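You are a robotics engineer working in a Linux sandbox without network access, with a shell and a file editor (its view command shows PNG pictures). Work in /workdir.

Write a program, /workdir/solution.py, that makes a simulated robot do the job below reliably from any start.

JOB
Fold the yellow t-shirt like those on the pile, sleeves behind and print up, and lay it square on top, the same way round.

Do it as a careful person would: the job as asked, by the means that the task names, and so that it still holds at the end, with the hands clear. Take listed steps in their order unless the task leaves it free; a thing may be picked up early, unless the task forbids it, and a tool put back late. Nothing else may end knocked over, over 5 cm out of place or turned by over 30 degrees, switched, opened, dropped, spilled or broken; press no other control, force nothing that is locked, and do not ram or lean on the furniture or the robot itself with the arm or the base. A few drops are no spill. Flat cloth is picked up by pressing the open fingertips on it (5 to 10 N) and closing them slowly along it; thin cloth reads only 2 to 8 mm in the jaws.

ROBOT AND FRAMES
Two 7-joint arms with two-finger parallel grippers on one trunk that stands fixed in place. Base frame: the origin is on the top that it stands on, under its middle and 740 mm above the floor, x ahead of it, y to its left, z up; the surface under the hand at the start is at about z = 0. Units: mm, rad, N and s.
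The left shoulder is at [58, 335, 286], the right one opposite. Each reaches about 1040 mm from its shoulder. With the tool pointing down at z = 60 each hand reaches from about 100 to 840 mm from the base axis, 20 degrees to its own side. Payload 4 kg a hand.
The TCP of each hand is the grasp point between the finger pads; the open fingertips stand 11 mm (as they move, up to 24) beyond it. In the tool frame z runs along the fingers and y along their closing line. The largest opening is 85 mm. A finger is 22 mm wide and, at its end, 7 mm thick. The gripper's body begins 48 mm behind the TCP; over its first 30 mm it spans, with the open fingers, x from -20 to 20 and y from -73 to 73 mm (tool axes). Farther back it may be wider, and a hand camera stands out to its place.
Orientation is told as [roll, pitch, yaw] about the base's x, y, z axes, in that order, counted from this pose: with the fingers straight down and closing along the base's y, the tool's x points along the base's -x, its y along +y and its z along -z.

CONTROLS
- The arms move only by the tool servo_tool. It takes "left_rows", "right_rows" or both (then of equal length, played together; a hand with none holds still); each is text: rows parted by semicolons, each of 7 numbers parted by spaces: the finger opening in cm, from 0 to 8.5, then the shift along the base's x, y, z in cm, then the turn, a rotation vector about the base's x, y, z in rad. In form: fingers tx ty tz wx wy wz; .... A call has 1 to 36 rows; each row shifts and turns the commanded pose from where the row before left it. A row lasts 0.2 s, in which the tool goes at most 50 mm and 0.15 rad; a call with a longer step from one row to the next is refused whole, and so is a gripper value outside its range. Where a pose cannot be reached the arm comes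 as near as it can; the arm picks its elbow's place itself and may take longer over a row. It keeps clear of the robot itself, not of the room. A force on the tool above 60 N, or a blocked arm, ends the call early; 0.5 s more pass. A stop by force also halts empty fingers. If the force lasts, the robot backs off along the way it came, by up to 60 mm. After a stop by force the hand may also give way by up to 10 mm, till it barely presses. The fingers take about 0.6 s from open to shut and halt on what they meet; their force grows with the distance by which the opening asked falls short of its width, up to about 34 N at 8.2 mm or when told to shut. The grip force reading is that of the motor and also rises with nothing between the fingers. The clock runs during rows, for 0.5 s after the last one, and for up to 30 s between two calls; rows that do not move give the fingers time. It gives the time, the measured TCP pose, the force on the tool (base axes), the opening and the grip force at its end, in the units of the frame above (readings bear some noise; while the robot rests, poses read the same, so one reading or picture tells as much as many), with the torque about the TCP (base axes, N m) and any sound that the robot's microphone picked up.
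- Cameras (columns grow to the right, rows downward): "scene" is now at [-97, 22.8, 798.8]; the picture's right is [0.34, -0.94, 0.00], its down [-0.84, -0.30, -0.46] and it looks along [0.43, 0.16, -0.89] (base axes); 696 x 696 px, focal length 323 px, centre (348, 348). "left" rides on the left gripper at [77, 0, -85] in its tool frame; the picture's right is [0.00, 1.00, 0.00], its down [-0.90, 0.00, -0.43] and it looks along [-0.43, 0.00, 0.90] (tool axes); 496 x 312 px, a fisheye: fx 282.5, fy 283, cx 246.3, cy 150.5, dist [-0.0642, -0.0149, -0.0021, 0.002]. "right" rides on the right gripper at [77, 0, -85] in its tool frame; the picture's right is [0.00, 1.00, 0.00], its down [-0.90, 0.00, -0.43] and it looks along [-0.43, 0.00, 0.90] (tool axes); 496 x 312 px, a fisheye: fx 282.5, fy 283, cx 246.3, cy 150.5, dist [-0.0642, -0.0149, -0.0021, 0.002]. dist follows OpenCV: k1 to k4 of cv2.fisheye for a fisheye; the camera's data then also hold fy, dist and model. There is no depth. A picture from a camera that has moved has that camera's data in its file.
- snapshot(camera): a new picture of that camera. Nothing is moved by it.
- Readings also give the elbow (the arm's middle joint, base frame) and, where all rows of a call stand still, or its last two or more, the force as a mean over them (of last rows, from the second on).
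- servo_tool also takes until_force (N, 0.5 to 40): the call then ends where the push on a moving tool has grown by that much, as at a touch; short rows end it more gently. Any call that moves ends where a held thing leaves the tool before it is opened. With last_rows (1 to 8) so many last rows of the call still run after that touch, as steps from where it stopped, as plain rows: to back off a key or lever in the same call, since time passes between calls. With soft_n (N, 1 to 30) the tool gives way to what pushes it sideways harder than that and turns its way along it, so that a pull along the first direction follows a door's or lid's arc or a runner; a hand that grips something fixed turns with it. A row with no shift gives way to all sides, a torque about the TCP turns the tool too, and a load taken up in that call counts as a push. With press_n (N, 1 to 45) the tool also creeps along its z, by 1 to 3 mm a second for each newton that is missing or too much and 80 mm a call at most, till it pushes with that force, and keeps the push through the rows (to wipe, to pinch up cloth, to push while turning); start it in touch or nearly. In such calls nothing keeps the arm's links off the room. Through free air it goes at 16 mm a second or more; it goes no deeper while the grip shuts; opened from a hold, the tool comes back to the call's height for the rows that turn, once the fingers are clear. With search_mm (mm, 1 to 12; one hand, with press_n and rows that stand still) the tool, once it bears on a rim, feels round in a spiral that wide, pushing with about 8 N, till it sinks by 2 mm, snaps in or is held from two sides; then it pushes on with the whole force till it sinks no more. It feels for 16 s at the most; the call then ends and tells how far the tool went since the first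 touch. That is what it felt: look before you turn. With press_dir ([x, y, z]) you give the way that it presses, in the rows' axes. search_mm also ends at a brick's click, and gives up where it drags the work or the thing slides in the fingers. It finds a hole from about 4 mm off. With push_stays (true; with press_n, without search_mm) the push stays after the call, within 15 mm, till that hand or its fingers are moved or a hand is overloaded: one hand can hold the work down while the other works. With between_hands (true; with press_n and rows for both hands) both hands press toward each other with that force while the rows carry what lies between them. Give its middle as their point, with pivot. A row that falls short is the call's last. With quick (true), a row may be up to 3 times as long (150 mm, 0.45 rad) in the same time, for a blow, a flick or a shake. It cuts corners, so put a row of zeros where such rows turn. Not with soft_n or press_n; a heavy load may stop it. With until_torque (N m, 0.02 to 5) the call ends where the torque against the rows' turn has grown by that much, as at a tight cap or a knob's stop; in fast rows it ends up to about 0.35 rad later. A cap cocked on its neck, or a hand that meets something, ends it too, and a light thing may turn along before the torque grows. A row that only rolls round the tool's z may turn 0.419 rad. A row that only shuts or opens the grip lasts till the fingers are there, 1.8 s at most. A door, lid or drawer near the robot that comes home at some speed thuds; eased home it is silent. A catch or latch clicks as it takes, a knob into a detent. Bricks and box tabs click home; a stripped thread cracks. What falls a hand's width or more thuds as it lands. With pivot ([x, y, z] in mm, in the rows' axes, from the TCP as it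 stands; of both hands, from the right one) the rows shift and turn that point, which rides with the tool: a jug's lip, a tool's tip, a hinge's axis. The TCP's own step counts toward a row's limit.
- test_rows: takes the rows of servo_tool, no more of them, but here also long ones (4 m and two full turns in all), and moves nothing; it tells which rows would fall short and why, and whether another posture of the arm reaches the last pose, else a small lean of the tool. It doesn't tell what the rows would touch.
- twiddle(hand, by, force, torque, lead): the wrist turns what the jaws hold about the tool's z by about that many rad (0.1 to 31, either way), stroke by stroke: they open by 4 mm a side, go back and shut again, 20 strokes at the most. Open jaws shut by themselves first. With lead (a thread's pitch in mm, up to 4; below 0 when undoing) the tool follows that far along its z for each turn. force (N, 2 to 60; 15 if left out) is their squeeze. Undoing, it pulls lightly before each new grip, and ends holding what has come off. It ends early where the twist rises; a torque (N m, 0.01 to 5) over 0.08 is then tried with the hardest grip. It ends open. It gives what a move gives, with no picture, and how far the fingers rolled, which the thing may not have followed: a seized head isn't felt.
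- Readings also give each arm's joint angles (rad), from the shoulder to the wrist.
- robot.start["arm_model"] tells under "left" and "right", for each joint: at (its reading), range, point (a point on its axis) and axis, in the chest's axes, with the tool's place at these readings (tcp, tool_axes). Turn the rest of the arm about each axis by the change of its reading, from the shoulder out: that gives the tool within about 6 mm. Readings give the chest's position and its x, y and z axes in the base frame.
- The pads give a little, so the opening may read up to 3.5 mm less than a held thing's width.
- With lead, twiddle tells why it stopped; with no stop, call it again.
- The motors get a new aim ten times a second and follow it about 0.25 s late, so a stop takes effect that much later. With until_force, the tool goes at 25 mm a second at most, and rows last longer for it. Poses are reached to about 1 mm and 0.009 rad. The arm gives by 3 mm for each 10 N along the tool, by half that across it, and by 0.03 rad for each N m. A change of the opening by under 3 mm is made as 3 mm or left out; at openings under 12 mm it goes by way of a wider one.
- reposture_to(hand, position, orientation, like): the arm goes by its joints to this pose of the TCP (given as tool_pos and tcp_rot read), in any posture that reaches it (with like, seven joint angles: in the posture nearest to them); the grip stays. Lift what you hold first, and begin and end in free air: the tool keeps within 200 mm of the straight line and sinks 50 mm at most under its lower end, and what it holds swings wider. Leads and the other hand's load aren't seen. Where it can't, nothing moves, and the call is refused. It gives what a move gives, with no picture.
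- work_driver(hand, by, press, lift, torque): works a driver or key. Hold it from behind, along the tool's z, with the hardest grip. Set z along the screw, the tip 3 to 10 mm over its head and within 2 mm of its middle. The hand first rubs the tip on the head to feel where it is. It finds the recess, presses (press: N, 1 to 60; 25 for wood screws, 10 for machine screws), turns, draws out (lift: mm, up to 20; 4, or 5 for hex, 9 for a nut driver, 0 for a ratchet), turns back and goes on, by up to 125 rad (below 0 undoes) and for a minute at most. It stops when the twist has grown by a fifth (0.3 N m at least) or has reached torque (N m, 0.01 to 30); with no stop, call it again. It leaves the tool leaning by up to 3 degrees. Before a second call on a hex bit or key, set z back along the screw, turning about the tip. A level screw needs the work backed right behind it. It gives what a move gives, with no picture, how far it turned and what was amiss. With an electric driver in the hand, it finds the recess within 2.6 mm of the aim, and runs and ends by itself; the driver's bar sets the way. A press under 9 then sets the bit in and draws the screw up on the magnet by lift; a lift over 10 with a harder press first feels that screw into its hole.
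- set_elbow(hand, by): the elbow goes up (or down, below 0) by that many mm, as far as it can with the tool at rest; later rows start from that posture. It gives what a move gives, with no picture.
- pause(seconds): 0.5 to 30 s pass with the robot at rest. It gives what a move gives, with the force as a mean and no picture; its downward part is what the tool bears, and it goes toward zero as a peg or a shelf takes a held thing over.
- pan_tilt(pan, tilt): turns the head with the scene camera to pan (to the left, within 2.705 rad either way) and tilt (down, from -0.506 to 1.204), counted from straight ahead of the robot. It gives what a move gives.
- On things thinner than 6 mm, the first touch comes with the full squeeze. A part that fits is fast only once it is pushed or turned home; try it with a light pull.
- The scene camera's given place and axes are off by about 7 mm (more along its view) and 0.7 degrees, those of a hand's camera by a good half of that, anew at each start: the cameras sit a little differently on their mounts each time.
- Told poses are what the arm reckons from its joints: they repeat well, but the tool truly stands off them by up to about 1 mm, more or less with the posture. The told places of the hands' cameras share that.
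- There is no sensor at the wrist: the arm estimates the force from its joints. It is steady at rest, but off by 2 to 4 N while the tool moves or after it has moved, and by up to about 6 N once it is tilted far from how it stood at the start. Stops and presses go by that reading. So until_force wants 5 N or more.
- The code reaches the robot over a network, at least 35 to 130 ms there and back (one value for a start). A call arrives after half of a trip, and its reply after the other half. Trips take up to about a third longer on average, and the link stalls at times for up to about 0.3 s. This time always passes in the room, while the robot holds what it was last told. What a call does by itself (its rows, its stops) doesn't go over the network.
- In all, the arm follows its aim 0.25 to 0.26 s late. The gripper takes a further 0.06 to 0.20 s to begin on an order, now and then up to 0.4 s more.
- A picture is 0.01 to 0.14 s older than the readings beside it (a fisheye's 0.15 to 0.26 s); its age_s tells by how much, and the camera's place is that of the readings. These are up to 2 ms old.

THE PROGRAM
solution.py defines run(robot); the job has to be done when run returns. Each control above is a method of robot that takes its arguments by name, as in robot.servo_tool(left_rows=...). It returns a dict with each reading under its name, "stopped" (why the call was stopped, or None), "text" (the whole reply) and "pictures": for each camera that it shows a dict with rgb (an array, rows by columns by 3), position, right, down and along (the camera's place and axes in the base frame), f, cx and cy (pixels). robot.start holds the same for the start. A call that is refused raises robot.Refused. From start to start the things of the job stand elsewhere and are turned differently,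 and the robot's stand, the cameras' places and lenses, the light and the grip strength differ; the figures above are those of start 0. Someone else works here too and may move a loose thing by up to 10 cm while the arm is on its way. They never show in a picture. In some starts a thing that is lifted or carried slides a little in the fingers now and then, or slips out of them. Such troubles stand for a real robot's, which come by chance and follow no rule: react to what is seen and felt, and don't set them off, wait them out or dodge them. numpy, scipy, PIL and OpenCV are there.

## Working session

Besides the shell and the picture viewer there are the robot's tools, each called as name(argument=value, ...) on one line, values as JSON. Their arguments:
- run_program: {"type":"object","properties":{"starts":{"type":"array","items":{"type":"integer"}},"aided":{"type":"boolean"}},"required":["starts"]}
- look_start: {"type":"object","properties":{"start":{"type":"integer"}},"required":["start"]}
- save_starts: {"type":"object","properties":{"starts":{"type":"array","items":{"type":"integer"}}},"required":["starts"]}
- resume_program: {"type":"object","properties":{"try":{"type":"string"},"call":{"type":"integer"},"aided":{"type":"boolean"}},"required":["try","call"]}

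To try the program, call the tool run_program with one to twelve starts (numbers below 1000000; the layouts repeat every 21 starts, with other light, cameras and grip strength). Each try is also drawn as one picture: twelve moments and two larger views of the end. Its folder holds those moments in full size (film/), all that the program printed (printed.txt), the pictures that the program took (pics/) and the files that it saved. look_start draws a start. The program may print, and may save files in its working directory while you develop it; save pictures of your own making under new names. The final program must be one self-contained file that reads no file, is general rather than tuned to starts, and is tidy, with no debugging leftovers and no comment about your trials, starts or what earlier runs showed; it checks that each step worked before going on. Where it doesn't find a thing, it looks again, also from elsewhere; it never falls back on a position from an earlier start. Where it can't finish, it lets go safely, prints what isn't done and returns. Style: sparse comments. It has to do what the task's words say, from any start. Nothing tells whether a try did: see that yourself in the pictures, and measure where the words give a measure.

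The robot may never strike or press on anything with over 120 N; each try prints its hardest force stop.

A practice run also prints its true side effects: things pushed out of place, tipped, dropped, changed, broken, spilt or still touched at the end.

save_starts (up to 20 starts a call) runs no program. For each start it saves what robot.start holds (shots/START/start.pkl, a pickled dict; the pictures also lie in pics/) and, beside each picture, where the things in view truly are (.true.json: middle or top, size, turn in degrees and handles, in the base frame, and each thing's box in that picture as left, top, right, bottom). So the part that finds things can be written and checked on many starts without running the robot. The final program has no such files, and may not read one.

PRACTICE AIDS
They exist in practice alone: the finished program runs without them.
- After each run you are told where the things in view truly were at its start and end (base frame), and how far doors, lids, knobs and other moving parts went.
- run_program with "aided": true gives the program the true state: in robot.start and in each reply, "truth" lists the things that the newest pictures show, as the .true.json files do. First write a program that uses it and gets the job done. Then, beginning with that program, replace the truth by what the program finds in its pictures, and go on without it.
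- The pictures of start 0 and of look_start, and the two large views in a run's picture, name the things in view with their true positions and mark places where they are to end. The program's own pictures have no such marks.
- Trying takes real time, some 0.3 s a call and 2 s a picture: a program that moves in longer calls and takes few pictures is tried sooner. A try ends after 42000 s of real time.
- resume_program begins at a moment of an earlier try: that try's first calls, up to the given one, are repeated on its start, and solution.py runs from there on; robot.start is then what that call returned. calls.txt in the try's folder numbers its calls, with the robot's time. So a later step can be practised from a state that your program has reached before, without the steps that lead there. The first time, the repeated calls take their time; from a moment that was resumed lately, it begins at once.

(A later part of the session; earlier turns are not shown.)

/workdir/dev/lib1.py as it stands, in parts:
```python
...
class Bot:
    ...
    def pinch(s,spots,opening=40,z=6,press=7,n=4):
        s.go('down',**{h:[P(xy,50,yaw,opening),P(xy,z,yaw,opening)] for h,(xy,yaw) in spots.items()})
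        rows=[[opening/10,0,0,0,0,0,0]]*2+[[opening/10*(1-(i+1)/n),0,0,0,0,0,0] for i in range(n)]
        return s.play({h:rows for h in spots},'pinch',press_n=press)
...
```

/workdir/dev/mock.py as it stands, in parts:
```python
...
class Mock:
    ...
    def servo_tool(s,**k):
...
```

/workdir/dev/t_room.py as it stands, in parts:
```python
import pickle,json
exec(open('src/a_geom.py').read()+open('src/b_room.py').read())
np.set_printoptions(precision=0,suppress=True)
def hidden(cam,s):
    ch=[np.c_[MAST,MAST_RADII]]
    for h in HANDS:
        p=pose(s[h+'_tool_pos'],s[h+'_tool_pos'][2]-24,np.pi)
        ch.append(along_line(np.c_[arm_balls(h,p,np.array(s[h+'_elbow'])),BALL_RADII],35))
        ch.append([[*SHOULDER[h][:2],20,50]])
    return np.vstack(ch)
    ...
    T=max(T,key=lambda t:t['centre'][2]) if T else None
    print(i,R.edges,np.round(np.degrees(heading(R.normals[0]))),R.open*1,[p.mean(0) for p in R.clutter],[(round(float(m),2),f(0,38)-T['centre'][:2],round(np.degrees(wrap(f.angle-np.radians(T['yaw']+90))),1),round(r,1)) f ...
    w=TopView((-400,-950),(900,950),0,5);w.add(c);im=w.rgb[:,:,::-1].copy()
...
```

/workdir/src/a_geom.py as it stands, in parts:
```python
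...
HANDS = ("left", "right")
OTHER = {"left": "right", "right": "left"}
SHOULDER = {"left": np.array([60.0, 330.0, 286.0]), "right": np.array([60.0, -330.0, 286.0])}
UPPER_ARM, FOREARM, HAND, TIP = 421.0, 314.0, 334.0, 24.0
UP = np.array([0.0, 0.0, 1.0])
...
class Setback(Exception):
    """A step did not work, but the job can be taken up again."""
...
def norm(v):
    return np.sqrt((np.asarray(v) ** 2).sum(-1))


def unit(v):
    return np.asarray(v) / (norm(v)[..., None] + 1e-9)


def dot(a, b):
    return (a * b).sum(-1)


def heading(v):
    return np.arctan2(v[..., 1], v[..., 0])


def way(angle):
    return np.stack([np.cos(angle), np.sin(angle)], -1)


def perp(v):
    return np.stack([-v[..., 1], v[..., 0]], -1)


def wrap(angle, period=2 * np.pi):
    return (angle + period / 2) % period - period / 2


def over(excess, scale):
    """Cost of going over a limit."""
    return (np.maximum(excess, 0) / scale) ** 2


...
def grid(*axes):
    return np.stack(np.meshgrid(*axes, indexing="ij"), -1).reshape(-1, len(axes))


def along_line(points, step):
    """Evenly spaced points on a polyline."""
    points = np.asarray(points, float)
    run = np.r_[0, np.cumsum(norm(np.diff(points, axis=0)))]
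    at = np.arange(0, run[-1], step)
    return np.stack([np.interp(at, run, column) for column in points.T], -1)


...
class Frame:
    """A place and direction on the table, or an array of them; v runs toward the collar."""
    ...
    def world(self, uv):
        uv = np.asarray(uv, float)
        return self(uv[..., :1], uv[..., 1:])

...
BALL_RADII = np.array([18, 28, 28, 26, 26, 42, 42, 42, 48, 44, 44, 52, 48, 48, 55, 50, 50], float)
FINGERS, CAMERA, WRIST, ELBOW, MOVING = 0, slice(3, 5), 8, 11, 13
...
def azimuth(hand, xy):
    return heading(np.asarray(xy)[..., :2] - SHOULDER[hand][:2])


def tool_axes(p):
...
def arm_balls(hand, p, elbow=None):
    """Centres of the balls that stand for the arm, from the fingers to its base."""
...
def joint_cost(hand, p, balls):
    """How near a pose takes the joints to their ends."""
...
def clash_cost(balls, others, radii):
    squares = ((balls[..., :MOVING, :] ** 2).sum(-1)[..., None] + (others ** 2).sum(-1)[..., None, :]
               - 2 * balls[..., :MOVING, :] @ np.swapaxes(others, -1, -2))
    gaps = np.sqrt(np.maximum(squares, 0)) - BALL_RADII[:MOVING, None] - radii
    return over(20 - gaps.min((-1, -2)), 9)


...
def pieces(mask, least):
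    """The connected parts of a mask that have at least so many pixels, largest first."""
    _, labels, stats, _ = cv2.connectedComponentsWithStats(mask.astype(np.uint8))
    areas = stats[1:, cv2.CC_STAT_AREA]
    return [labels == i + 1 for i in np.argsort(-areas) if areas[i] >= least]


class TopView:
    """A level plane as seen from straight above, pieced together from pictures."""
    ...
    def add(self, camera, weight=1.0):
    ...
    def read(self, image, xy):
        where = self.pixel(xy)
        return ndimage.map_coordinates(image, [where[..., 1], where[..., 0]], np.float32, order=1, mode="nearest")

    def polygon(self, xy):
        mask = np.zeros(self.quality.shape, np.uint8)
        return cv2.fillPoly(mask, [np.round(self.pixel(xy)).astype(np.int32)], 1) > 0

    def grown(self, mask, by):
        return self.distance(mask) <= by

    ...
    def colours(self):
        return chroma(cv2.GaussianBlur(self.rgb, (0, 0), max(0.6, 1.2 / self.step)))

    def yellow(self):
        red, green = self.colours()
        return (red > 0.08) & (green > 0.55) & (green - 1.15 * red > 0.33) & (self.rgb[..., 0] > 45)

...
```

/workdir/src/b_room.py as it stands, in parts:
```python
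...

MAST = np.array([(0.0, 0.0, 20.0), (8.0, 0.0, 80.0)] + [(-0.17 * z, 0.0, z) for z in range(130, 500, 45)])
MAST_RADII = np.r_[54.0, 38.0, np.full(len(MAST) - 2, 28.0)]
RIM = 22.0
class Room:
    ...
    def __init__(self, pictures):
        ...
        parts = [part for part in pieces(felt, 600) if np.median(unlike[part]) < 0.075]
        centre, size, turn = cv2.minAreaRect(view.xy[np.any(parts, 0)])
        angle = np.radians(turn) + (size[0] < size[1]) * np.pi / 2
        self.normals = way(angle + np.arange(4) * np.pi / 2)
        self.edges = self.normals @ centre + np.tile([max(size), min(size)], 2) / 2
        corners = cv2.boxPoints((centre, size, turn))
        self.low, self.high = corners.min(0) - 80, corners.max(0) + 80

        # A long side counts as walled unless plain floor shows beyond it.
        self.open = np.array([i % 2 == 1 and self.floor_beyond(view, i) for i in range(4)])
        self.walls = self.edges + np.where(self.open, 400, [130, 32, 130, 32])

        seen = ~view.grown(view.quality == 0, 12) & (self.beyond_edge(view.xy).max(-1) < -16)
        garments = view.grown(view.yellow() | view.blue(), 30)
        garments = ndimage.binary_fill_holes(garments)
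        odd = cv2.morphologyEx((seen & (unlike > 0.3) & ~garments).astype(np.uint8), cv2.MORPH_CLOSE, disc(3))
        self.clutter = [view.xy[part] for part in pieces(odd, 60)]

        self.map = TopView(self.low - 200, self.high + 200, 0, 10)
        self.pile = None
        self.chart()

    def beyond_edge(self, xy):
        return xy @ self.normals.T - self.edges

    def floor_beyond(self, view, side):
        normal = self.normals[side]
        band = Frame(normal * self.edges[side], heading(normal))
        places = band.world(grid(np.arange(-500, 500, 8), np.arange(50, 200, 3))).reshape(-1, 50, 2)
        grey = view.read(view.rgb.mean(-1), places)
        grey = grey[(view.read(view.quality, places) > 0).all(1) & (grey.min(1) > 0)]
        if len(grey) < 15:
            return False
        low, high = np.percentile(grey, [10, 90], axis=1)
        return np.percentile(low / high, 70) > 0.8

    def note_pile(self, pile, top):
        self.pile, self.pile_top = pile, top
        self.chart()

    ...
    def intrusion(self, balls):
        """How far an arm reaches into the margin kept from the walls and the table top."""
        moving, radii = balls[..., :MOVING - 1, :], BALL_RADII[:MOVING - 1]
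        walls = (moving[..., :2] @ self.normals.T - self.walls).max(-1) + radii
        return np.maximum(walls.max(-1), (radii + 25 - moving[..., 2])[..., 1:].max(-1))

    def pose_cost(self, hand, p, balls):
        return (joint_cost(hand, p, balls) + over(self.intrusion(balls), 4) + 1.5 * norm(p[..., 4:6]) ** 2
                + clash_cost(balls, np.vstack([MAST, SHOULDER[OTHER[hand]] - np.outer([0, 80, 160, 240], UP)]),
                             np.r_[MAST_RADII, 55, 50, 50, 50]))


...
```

View /workdir/v/b.png

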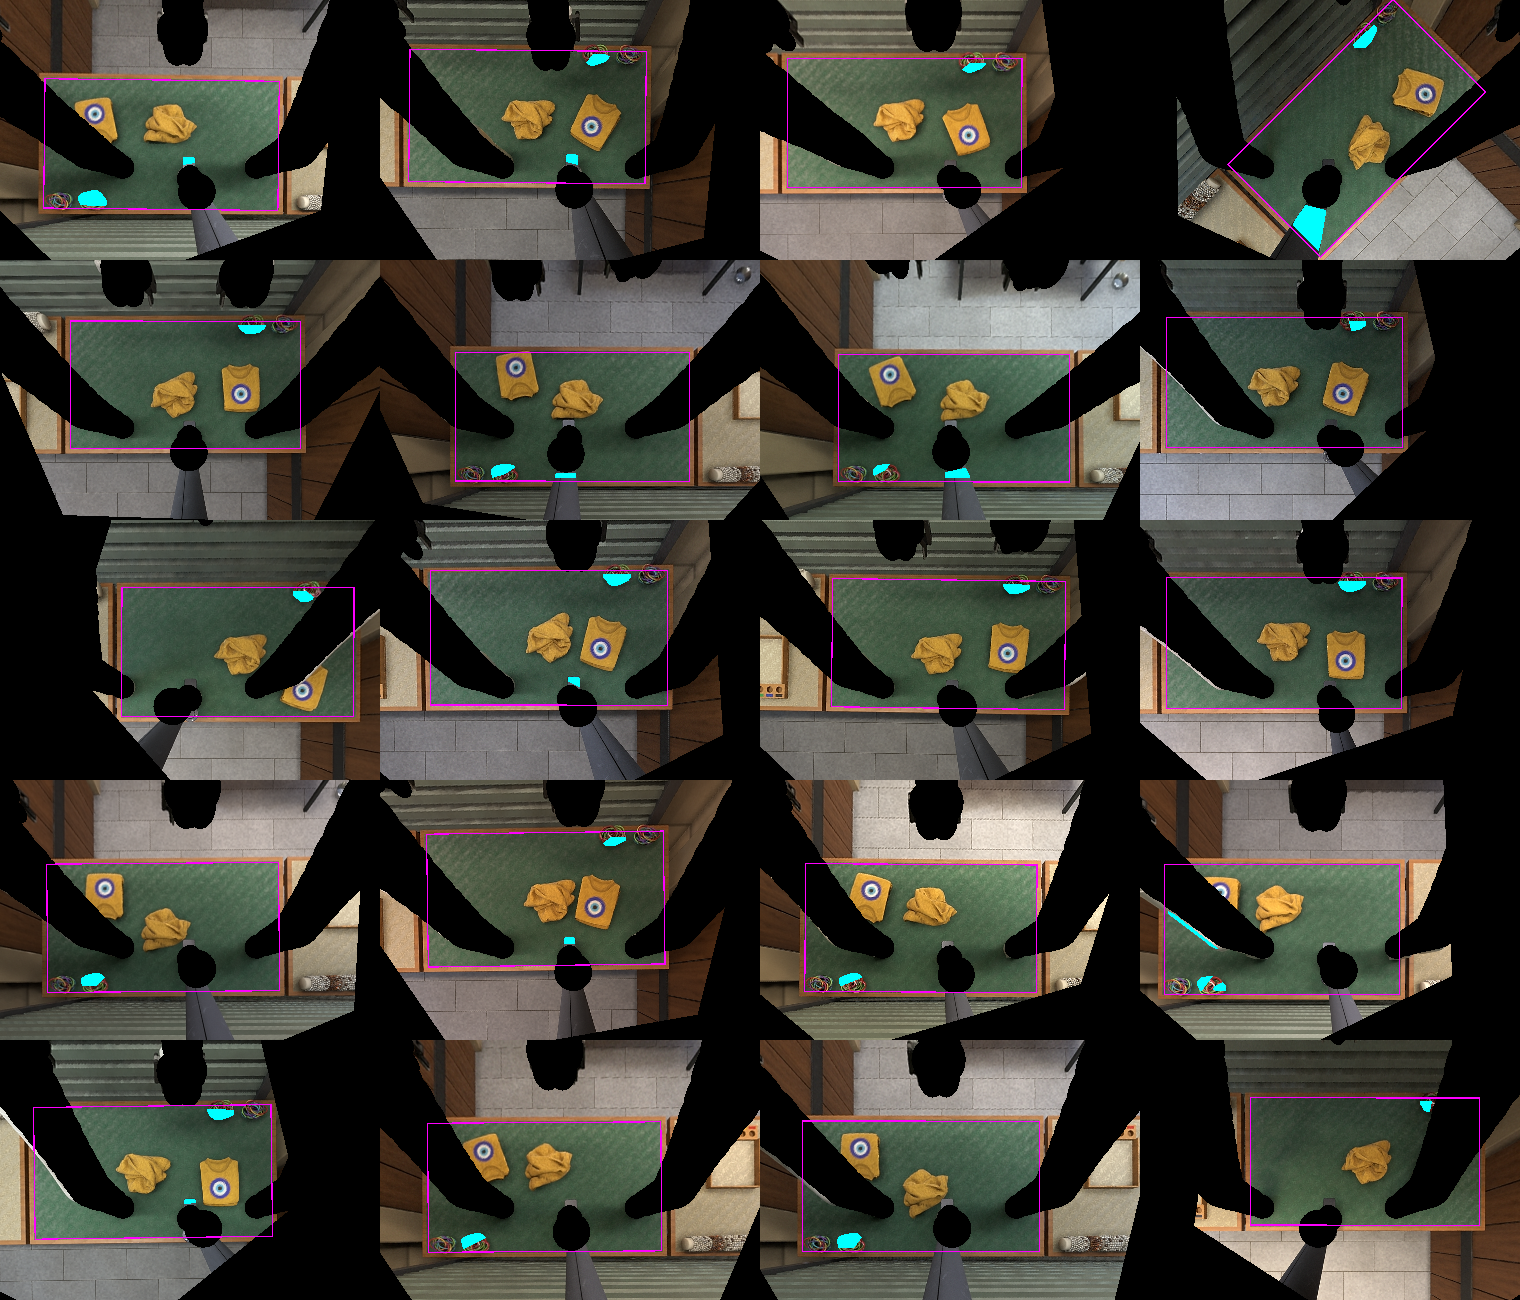

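View /workdir/v/a.png

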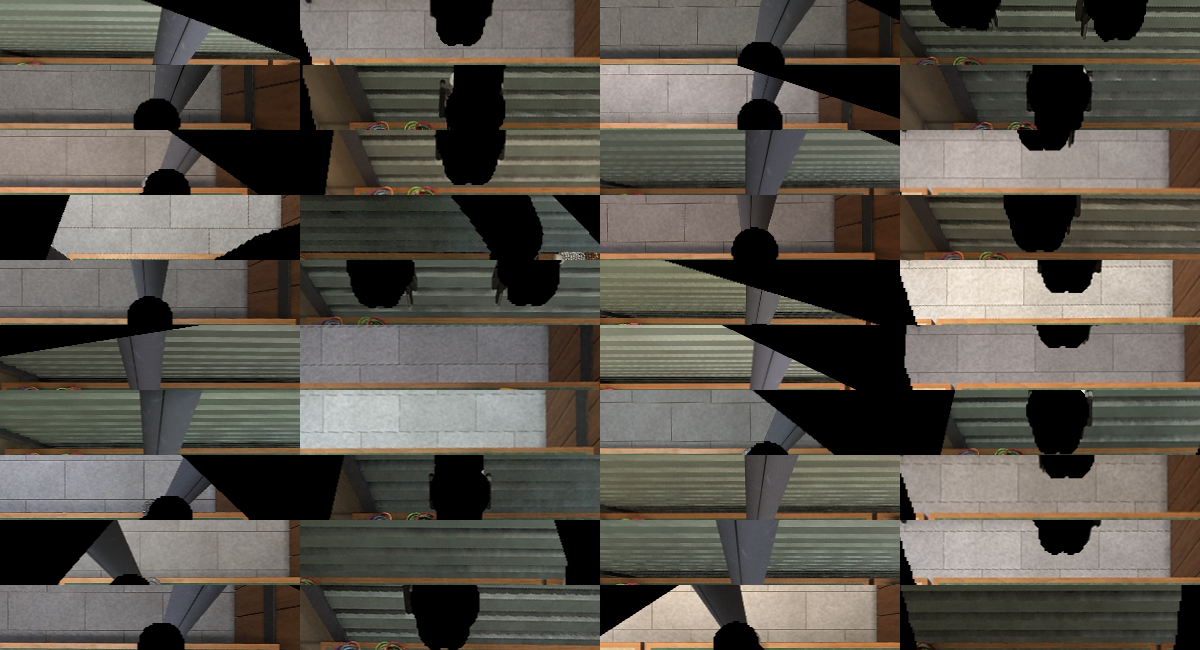

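```bash
cd /workdir && python3 - <<'EOF'
s=open('src/b_room.py').read()
s=s.replace('''MAST = np.array([(0.0, 0.0, 20.0), (8.0, 0.0, 80.0)] + [(-0.17 * z, 0.0, z) for z in range(130, 500, 45)])
MAST_RADII = np.r_[54.0, 38.0, np.full(len(MAST) - 2, 28.0)]''','''MAST = np.array([(0, 0, 20, 54), (0, 0, 90, 32), (0, 0, 150, 32), (0, 0, 210, 32), (5, 0, 270, 34),
                 (-50, 0, 330, 30), (-70, 0, 400, 30), (-85, 0, 470, 30)], float)''')
a=s.index('        # A long side counts');b=s.index('        self.map = TopView')
s=s[:a]+'''        # A long side counts as walled unless grey floor shows beyond it; a near wall takes on the felt's green.
        tint = [self.tint_beyond(view, green - red, side) for side in (1, 3)]
        self.open = np.array([False, tint[0] < tint[1] - 0.08, False, tint[1] < tint[0] - 0.08])
        self.walls = self.edges + np.where(self.open, 400, [130, 32, 130, 32])

        bare = ~view.grown(view.quality == 0, 16) & (self.beyond_edge(view.xy).max(-1) < -14)
        for garment in pieces(view.yellow(), 250):
            bare &= ~view.grown(view.polygon(cv2.convexHull(view.xy[garment])[:, 0]), 30)
        coloured = bare & (unlike > 0.3) & (np.hypot(red, green) > 0.3)
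        self.clutter = [view.xy[part] for part in pieces(view.grown(coloured, 12), 150)]

'''+s[b:]
a=s.index('    def floor_beyond');b=s.index('    def note_pile')
s=s[:a]+'''    def tint_beyond(self, view, greenness, side):
        band = Frame(self.normals[side] * self.edges[side], heading(self.normals[side]))
        places = band.world(grid(np.arange(-450, 450, 10), np.arange(50, 200, 10)))
        places = places[view.read(view.quality, places) > 0.01]
        return np.median(view.read(greenness, places)) if len(places) > 100 else np.nan

'''+s[b:]
s=s.replace('''        return (joint_cost(hand, p, balls) + over(self.intrusion(balls), 4) + 1.5 * norm(p[..., 4:6]) ** 2
                + clash_cost(balls, np.vstack([MAST, SHOULDER[OTHER[hand]] - np.outer([0, 80, 160, 240], UP)]),
                             np.r_[MAST_RADII, 55, 50, 50, 50]))''','''        fixed = np.vstack([MAST, [(*SHOULDER[OTHER[hand]][:2], z, 52) for z in (46, 126, 206, 286)]])
        return (joint_cost(hand, p, balls) + over(self.intrusion(balls), 4)
                + clash_cost(balls, fixed[:, :3], fixed[:, 3]))''')
open('src/b_room.py','w').write(s)
s=open('dev/t_room.py').read().replace('np.c_[MAST,MAST_RADII]','MAST')
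s=s.replace("    print(i,R.edges","    w2=TopView((-700,-1150),(1100,1150),0,4);w2.add(c);r_,g_=w2.colours()\n    print(i,[round(float(R.tint_beyond(w2,g_-r_,k)),2) for k in (1,3)],R.open*1,[p.mean(0) for p in R.clutter])\n    0 and print(i,R.edges")
open('dev/t_room.py','w').write(s)
EOF
python3 dev/t_room.py | sed 's/np.float64//g;s/array//g;s/, dtype=float32//g'
cat > src/c_arms.py <<'EOF'


# ---------------------------------------------------------------- moving the arms

# A path is an array of poses with two more columns: how firmly the jaws are to stay level, and the stage.
FIRM, STAGE = 7, 8
APPROACH, DOWN, PINCH, CARRY, RELEASE, RETURN = range(6)
LEANS = grid(np.arange(-1.25, 1.3, 0.125), np.arange(-1.25, 1.3, 0.125))
LEANS = LEANS[norm(LEANS) < 1.26]
LEAN_STEPS = norm(LEANS[:, None] - LEANS) ** 2
NIP_OPENING = 38.0


def node(p, stage, firm=0.0):
    return np.r_[p[:7], firm, stage]


def refined(paths):
    """The paths of the hands with nodes put in between, the same number for each."""
    counts = np.max([np.ceil(norm(np.diff(p[:, :3], axis=0)) / 94) for p in paths.values()], 0)
    stages = next(iter(paths.values()))[1:, STAGE]
    free = (stages == APPROACH) | (stages == RETURN)
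    counts = np.maximum(counts, np.where(free, 4, 1)).astype(int)
    result = {}
    for hand, path in paths.items():
        nodes, base = [path[:1]], SHOULDER[hand][:2]
        for a, b, count, skirt in zip(path, path[1:], counts, free):
            leg = np.linspace(a, b, count + 1)[1:]
            leg[:, STAGE] = b[STAGE]
            leg[:-1, FIRM] = min(a[FIRM], b[FIRM])
            if skirt:
                least = min(270, norm(a[:2] - base), norm(b[:2] - base))
                out = leg[:, :2] - base
                leg[:, :2] = base + unit(out) * np.maximum(norm(out), least)[:, None]
            nodes.append(leg)
        result[hand] = np.vstack(nodes)
    return result


class Track:
    """One hand's path, with what each lean of the tool would cost at each node."""

    def __init__(self, room, hand, path, extra=0.0):
        self.room, self.path, self.extra = room, path, extra
        poses = np.repeat(path[:, None, :7], len(LEANS), 1).astype(np.float32)
        poses[..., 4:6] = LEANS
        self.balls = arm_balls(hand, poses).astype(np.float32)
        off = LEANS - path[:, None, 4:6]
        tipped = dot(off, perp(way(path[:, None, 3])))
        self.cost = room.pose_cost(hand, poses, self.balls) + 1.5 * norm(off) ** 2 + path[:, FIRM, None] * tipped ** 2
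        for end in (0, -1):
            self.cost[end] = np.where(np.arange(len(LEANS)) == norm(off[end]).argmin(), 0, 1e4)
        self.bound = extra + self.rating(self.cost.min(1))

    @staticmethod
    def rating(costs):
        return costs.max() + 0.1 * costs.sum()

    def solve(self, others=None):
        """The cheapest smooth run of leans, clear of the other arm's balls."""
        cost = self.cost
        if others is not None:
            clash = clash_cost(self.balls, others[:, None].astype(np.float32), BALL_RADII)
            cost = cost + np.vstack([0 * clash[:1], clash[1:]])
        steps = norm(np.diff(self.path[:, :3], axis=0))
        total, came_from = cost[0], []
        for step, here in zip(steps, cost[1:]):
            through = total + LEAN_STEPS * 900 / (step + 4)
            came_from.append(through.argmin(1))
            total = through.min(1) + here
        picks = [total.argmin()]
        for back in came_from[::-1]:
            picks.append(back[picks[-1]])
        index = np.arange(len(cost)), np.array(picks[::-1])
        path = self.path.copy()
        path[1:-1, 4:6] = LEANS[index[1]][1:-1]
        x, y, _ = tool_axes(path)
        path[1:-1, 2] += (10 * np.abs(x[:, 2]) + (path[:, 6] / 2 + 4) * np.abs(y[:, 2]))[1:-1]
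        balls = self.balls[index]
        unsafe = self.room.intrusion(balls)[1:].max() > max(10, self.room.intrusion(balls[0]))
        return path, balls, self.extra + self.rating(cost[index]) + 1000 * unsafe


class Arms:
    def __init__(self, robot):
        self.robot, self.reading = robot, robot.start
        self.opening = {hand: min(self.reading[hand + "_width"], 85.0) for hand in HANDS}
        self.room = self.home = None
        self.mount = {}
        for hand in HANDS:
            camera, p = robot.start["pictures"][hand], self.pose(hand)
            axes = np.array(tool_axes(p))
            self.mount[hand] = dict(camera, position=axes @ (camera["position"] - p[:3]),
                                    **{name: axes @ camera[name] for name in ("right", "down", "along")})

    def pose(self, hand):
        turn = Rotation.from_euler("xyz", self.reading[hand + "_tcp_rot"])
        z = turn.apply(-UP)
        lean = unit(z[:2]) * np.arccos(np.clip(-z[2], -1, 1))
        tip = np.array(self.reading[hand + "_tool_pos"]) + TIP * z
        yaw = heading((Rotation.from_rotvec([-lean[1], lean[0], 0]) * turn).apply([-1, 0, 0]))
        wound = azimuth(hand, tip) + self.reading[hand + "_joint angles"][6] * (1 if hand == "right" else -1)
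        return pose(tip, tip[2], wound + wrap(yaw - wound), self.opening[hand], lean)

    def balls(self, hand):
        return arm_balls(hand, self.pose(hand), np.array(self.reading[hand + "_elbow"], float))

    def holds(self, hand):
        return self.reading[hand + "_width"] > 0.8

    def picture(self, name, reply=None):
        """A camera's picture, with the parts of the robot that may hide things in it."""
        camera = (reply or self.robot.snapshot(camera=name))["pictures"][name]
        parts = [MAST]
        for hand in HANDS:
            chain = np.vstack([np.c_[self.balls(hand), BALL_RADII], (*SHOULDER[hand][:2], 20, 45)])
            if hand != name:
                p = self.pose(hand)
                _, y, z = tool_axes(p)
                parts.append([(*(p[:3] - back * z + side * y), 24) for back in (25, 60) for side in (-48, 48)])
            parts.append(along_line(chain[ELBOW if hand == name else 0:], 35))
        return dict(camera, robot=np.vstack(parts))

    def rows(self, paths, step, turn):
        """Rows of servo_tool that lead from the present poses through the paths."""
        def between(poses):
            x, y, z = tool_axes(poses)
            turns = Rotation.from_matrix(np.stack([x, y, z], -1))
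            return np.c_[poses[1:, 6] / 10, np.diff(poses[:, :3] - TIP * z, axis=0) / 10,
                         (turns[1:] * turns[:-1].inv()).as_rotvec()]

        paths = {hand: np.vstack([self.pose(hand), path[:, :7]]) for hand, path in paths.items()}
        rows = {hand: [] for hand in paths}
        for i in range(len(next(iter(paths.values()))) - 1):
            count = 1 + int(max(abs(path[i + 1, 3] - path[i, 3]) for path in paths.values()) / 2)
            while True:
                legs = {hand: between(np.linspace(path[i], path[i + 1], count + 1)) for hand, path in paths.items()}
                if all(norm(leg[:, 1:4]).max() * 10 <= step and norm(leg[:, 4:]).max() <= turn
                       for leg in legs.values()):
                    break
                count += 1
            for hand, leg in legs.items():
                leg[:, 0] = paths[hand][i + 1, 6] / 10
                rows[hand].extend(leg)
        return rows

    @staticmethod
    def as_text(rows):
        return {hand + "_rows": "; ".join(" ".join(f"{v:.4f}" for v in row) for row in hand_rows)
                for hand, hand_rows in rows.items()}

    def play(self, rows, **options):
        """Returns why the arms stopped early, or None."""
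        for first in range(0, len(next(iter(rows.values()))), 36):
            part = {hand: hand_rows[first:first + 36] for hand, hand_rows in rows.items()}
            self.reading = self.robot.servo_tool(**self.as_text(part), **options)
            if self.reading["stopped"]:
                return self.reading["stopped"]
            self.opening.update({hand: hand_rows[-1][0] * 10 for hand, hand_rows in part.items()})
        return None

    def follow(self, paths, quick=False, slack=10.0):
        """Moves through the paths; returns why the hands did not arrive, or None."""
        for _ in range(2):
            stopped = (self.play(self.rows(paths, 125, 0.42), quick=True) if quick
                       else self.play(self.rows(paths, 48, 0.145)))
            if stopped:
                return stopped
            if all(norm(self.pose(hand)[:3] - path[-1, :3]) < slack for hand, path in paths.items()):
                return None
            paths, quick = self.still_ahead(paths), False
        return "a hand fell short"

    def still_ahead(self, paths):
        gaps = sum(norm(path[:, :3] - self.pose(hand)[:3]) for hand, path in paths.items())
        first = min(gaps.argmin() + 1, len(gaps) - 1)
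        return {hand: path[first:] for hand, path in paths.items()}

    def in_reach(self, paths):
        paths = {hand: path[path[:, STAGE] < RETURN][1:] for hand, path in paths.items()}
        count = len(next(iter(paths.values())))
        keep = np.unique(np.linspace(0, count - 1, min(count, 33)).round().astype(int))
        rows = self.rows({hand: path[keep] for hand, path in paths.items()}, 1000, 3)
        try:
            return "fall short" not in self.robot.test_rows(**self.as_text(rows))["text"]
        except self.robot.Refused:
            return True

    def joined(self, tracks):
        """The leans of the tracks fitted to each other, as (cost, paths)."""
        if len(tracks) == 1:
            (hand, track), = tracks.items()
            path, _, cost = track.solve(np.repeat(self.balls(OTHER[hand])[None], len(track.path), 0))
            return cost, {hand: path}
        balls = {hand: track.solve()[1] for hand, track in tracks.items()}
        # The first pass yields only half of the way, so that both hands share the dodging.
        balls["left"] = (balls["left"] + tracks["left"].solve(balls["right"])[1]) / 2
        paths, costs = {}, {}
        for hand in ("right", "left", "right"):
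            paths[hand], balls[hand], costs[hand] = tracks[hand].solve(balls[OTHER[hand]])
        return sum(costs.values()), paths

    def plan_move(self, goals):
        paths = refined({hand: np.array([node(self.pose(hand), APPROACH), node(goal, APPROACH)])
                         for hand, goal in goals.items()})
        return self.joined({hand: Track(self.room, hand, path) for hand, path in paths.items()})

    def move(self, goals):
        """A move through free air."""
        cost, paths = self.plan_move(goals)
        if cost > 1000:
            return "a wall is in the way"
        return self.follow({hand: path[1:] for hand, path in paths.items()}, quick=True)

    def settle_in(self, room):
        """Chooses for each hand a place to wait, as far out to its own side as the room allows."""
        self.room, self.home = room, {}
        for hand, side in zip(HANDS, (1, -1)):
            angles = np.arange(-1.4, 1.45, 0.1)
            poses = np.array([pose(SHOULDER[hand][:2] + 310 * way(a), 250, a, 85) for a in angles])
            balls = arm_balls(hand, poses)
            cost = room.pose_cost(hand, poses, balls) + over(room.intrusion(balls) + 30, 15)
            self.home[hand] = poses[np.argmin(cost + np.abs(angles - 0.9 * side))]

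    def go_home(self):
        away = [hand for hand in HANDS if norm(self.pose(hand)[:4] - self.home[hand][:4]) > 8]
        low = {hand: self.pose(hand)[None] + np.eye(7)[2] * 110 for hand in away if self.pose(hand)[2] < 110}
        if low:
            self.follow(low)
        if away and self.move({hand: self.home[hand] for hand in away}):
            for hand in away + away[:1]:
                self.move({hand: self.home[hand]})

    def let_go(self):
        """Sets down what the hands hold and takes them clear."""
        closed = [hand for hand in HANDS if self.opening[hand] < 20]
        if closed:
            paths = {}
            for hand in closed:
                p = self.pose(hand)
                low = pose(p, min(p[2], 110), p[3], 0, p[4:6])
                if self.room.pose_cost(hand, low, arm_balls(hand, low)) > 10:
                    low = p
                paths[hand] = np.array([low] + [low + np.eye(7)[6] * 50] * 4)
            if self.follow(paths):
                self.play({hand: [[5, 0, 0, 0, 0, 0, 0]] * 4 for hand in closed})
        self.go_home()


class Grip:
    """A pinch across the cloth's edge: one finger outside it, the other on the cloth."""

    def __init__(self, edge, out, depth=28.0, z=0.0, skew=0.45):
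        self.edge, self.out, self.z, self.skew = np.asarray(edge, float), unit(out), z, skew
        self.at = self.edge - self.out * depth


def errand_tracks(arms, errand):
    """For each hand of {hand: (grip, route)} the best ways to turn its jaws; a route's yaws count from the pinch."""
    paths = {}
    for hand, (grip, route) in errand.items():
        over_it = pose(grip.at + grip.out * NIP_OPENING / 2, grip.z + 90, 0, NIP_OPENING)
        on_it = pose(over_it, grip.z + 7, 0, NIP_OPENING)
        paths[hand] = np.array([node(arms.pose(hand), APPROACH), node(over_it, APPROACH, 5), node(on_it, DOWN, 30),
                                node(pose(grip.at, grip.z + 4, 0), PINCH, 30), *route, node(arms.home[hand], RETURN)])
    paths, tracks = refined(paths), {}
    for hand, path in paths.items():
        grip, stage = errand[hand][0], path[:, STAGE]
        reached, leaving = np.argmax(stage == DOWN) - 1, np.argmax(stage == RETURN) - 1
        tracks[hand] = []
        for half_turns, skew in itertools.product(range(-2, 3), {0, -grip.skew, grip.skew}):
            turned = path.copy()
            turned[reached:leaving + 1, 3] += heading(perp(grip.out)) + half_turns * np.pi + skew
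            turned[:reached + 1, 3] = np.linspace(path[0, 3], turned[reached, 3], reached + 1)
            turned[leaving:, 3] = np.linspace(turned[leaving, 3], path[-1, 3], len(path) - leaving)
            wound = np.abs(turned[:, 3] - azimuth(hand, turned)).max()
            if wound < 3.0:
                turned[reached:reached + 2, :2] = grip.at + way(heading(grip.out) + skew) * NIP_OPENING / 2
                tracks[hand].append(Track(arms.room, hand, turned, 6 * skew ** 2 + 0.05 * wound))
        tracks[hand] = sorted(tracks[hand], key=lambda track: track.bound)[:3]
    return tracks


def choose_plan(arms, errands, good=12.0, bearable=150.0):
    """The paths for the best of (cost, errand) that the robot says it can follow, and that errand."""
    plans = []
    for extra, errand in errands:
        tracks, best = errand_tracks(arms, errand), np.inf
        for picked in sorted(itertools.product(*tracks.values()), key=lambda p: sum(t.bound for t in p))[:5]:
            if sum(track.bound for track in picked) < min(best, bearable):
                cost, paths = arms.joined(dict(zip(tracks, picked)))
                best = min(best, cost)
                if cost < good and arms.in_reach(paths):
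                    return paths, errand
                if cost < good:
                    best = np.inf
                elif cost < bearable:
                    plans.append((extra + cost, paths, errand))
    for _, paths, errand in sorted(plans, key=lambda plan: plan[0])[:12]:
        if arms.in_reach(paths):
            return paths, errand
    return None, None


def carry_out(arms, paths):
    """Pinches the cloth, takes it along the paths and lets go of it."""
    def part(*stages):
        return {hand: path[1:][np.isin(path[1:, STAGE], stages)] for hand, path in paths.items()}

    trouble = arms.follow(part(APPROACH), quick=True) or arms.follow(part(DOWN), slack=14)
    if trouble:
        raise Setback(trouble)
    rows = {}
    for hand, path in part(PINCH).items():
        shift = (path[-1, :2] - part(DOWN)[hand][-1, :2]) / 40
        rows[hand] = [[NIP_OPENING / 10, 0, 0, 0, 0, 0, 0]] * 2
        rows[hand] += [[NIP_OPENING / 10 * left, *shift, 0, 0, 0, 0] for left in (0.75, 0.5, 0.25, 0)]
    trouble = arms.play(rows, press_n=7, press_dir=[0, 0, -1])
    if trouble or not all(arms.holds(hand) for hand in paths):
        raise Setback(trouble or "the pinch came up empty")
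    trouble = arms.follow(part(CARRY))
    if not trouble and not all(arms.holds(hand) for hand in paths):
        trouble = "the cloth slipped out"
    trouble = trouble or arms.follow(part(RELEASE))
    if trouble:
        raise Setback(trouble)
    if arms.follow(part(RETURN), quick=True):
        arms.go_home()


# ---------------------------------------------------------------- routes

def release(xy, z, turn, out, lean=(0.0, 0.0)):
    """Opens the jaws and strokes the pinched edge down flat on the way out."""
    return [node(pose(xy + out * 6, z + 2, turn, 24, lean), RELEASE, 3),
            node(pose(xy + out * 12, z + 3, turn, 24, lean), RELEASE, 3),
            node(pose(xy + out * 36, z + 10, turn, 24, lean), RELEASE, 1),
            node(pose(xy + out * 38, z + 90, turn, 24), RELEASE)]


def fold_route(grip, end, z):
    """Takes a pinched edge over in an arc."""
    middle, half = (grip.at + end) / 2, (grip.at - end) / 2
    route = [node(pose(middle + half * np.cos(a), 4 + 0.8 * norm(half) * np.sin(a) + (z - 4) * a / np.pi, 0,
                       0, unit(half) * 0.25 * a / np.pi), CARRY, 2) for a in np.linspace(0, np.pi, 7)[1:]]
    return route + release(end, z, 0, -unit(half), unit(half) * 0.25)


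def haul_errand(grips, sides, lift_over, target, length, floor=0.0, drag=45.0, clear=45.0):
    """Lifts the cloth till it hangs, and draws it out so that it trails from the target along its v."""
    start = np.mean([grip.at for grip in grips.values()], 0)
    turn = 0.0
    if len(grips) == 2:
        bar = grips["left"].at - grips["right"].at
        turn = wrap(heading(target.u * sides["left"]) - np.pi / 2) - wrap(heading(bar) - np.pi / 2)
    top, touch = length + max(floor + 30, clear), target(0, length + drag)
    base = max(grip.z for grip in grips.values())
    steps = [(start + (lift_over - start) * 0.2, base + 0.3 * length, 0), (lift_over, top, 0)]
    count = 1 + int(abs(turn) / 0.45)
    steps += [(lift_over + (touch - lift_over) * k / count, top, turn * k / count) for k in range(1, count + 1)]
    steps += [(touch - target.v * 12, floor + length - 12, turn), (target(0, 40), floor + 32, turn),
              (target.origin, floor + 10, turn)]
    errand = {}
    for hand, grip in grips.items():
        arm = grip.at - start
        route = [node(pose(centre + norm(arm) * way(heading(arm) + angle), z, angle), CARRY) for centre, z, angle in steps]
        route[-1][FIRM] = 3
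        errand[hand] = grip, route + release(route[-1][:2], floor + 8, turn, -target.v)
    return errand
EOF
```

```text
0 [0.16, -0.01] [0 0 0 1] [([-98., 483.]), ([-100.,  659.])]
1 [0.01, 0.17] [0 1 0 0] [([ 605., -128.]), ([ 610., -306.])]
2 [-0.02, 0.13] [0 1 0 0] [([ 568., -111.]), ([ 573., -284.])]
3 [0.02, 0.18] [0 1 0 0] [([ 707., -179.]), ([ 832., -297.])]
4 [-0.0, 0.16] [0 1 0 0] [([ 557., -311.]), ([ 562., -480.])]
5 [0.16, -0.04] [0 0 0 1] [([-164.,  324.]), ([-166.,  498.])]
6 [0.22, 0.04] [0 0 0 1] [([-165.,  312.]), ([-168.,  485.])]
7 [-0.03, 0.14] [0 1 0 0] [([ 575., -118.]), ([ 578., -287.])]
8 [0.01, 0.16] [0 1 0 0] [([ 524., -575.])]
9 [-0.03, 0.13] [0 1 0 0] [([ 607., -235.]), ([ 610., -414.])]
10 [0.03, 0.2] [0 1 0 0] [([ 558., -333.]), ([ 560., -506.])]
11 [-0.04, 0.1] [0 1 0 0] [([ 571., -111.]), ([ 575., -284.])]
12 [0.14, -0.02] [0 0 0 1] [([-115.,  473.]), ([-119.,  642.])]
13 [-0.05, 0.13] [0 1 0 0] [([ 602., -214.]), ([ 607., -392.])]
14 [0.2, 0.01] [0 0 0 1] [([-113.,  482.]), ([-117.,  653.])]
15 [0.14, -0.04] [0 0 0 1] [([-127.,  589.]), ([-131.,  760.])]
16 [0.03, 0.19] [0 1 0 0] [([ 533., -156.]), ([ 538., -331.])]
17 [0.17, -0.01] [0 0 0 1] [([-115.,  468.]), ([-120.,  638.])]
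18 [0.16, -0.01] [0 0 0 1] [([-113.,  491.]), ([-116.,  663.])]
19 [0.02, 0.18] [0 1 0 0] [([ 571., -480.])]
```

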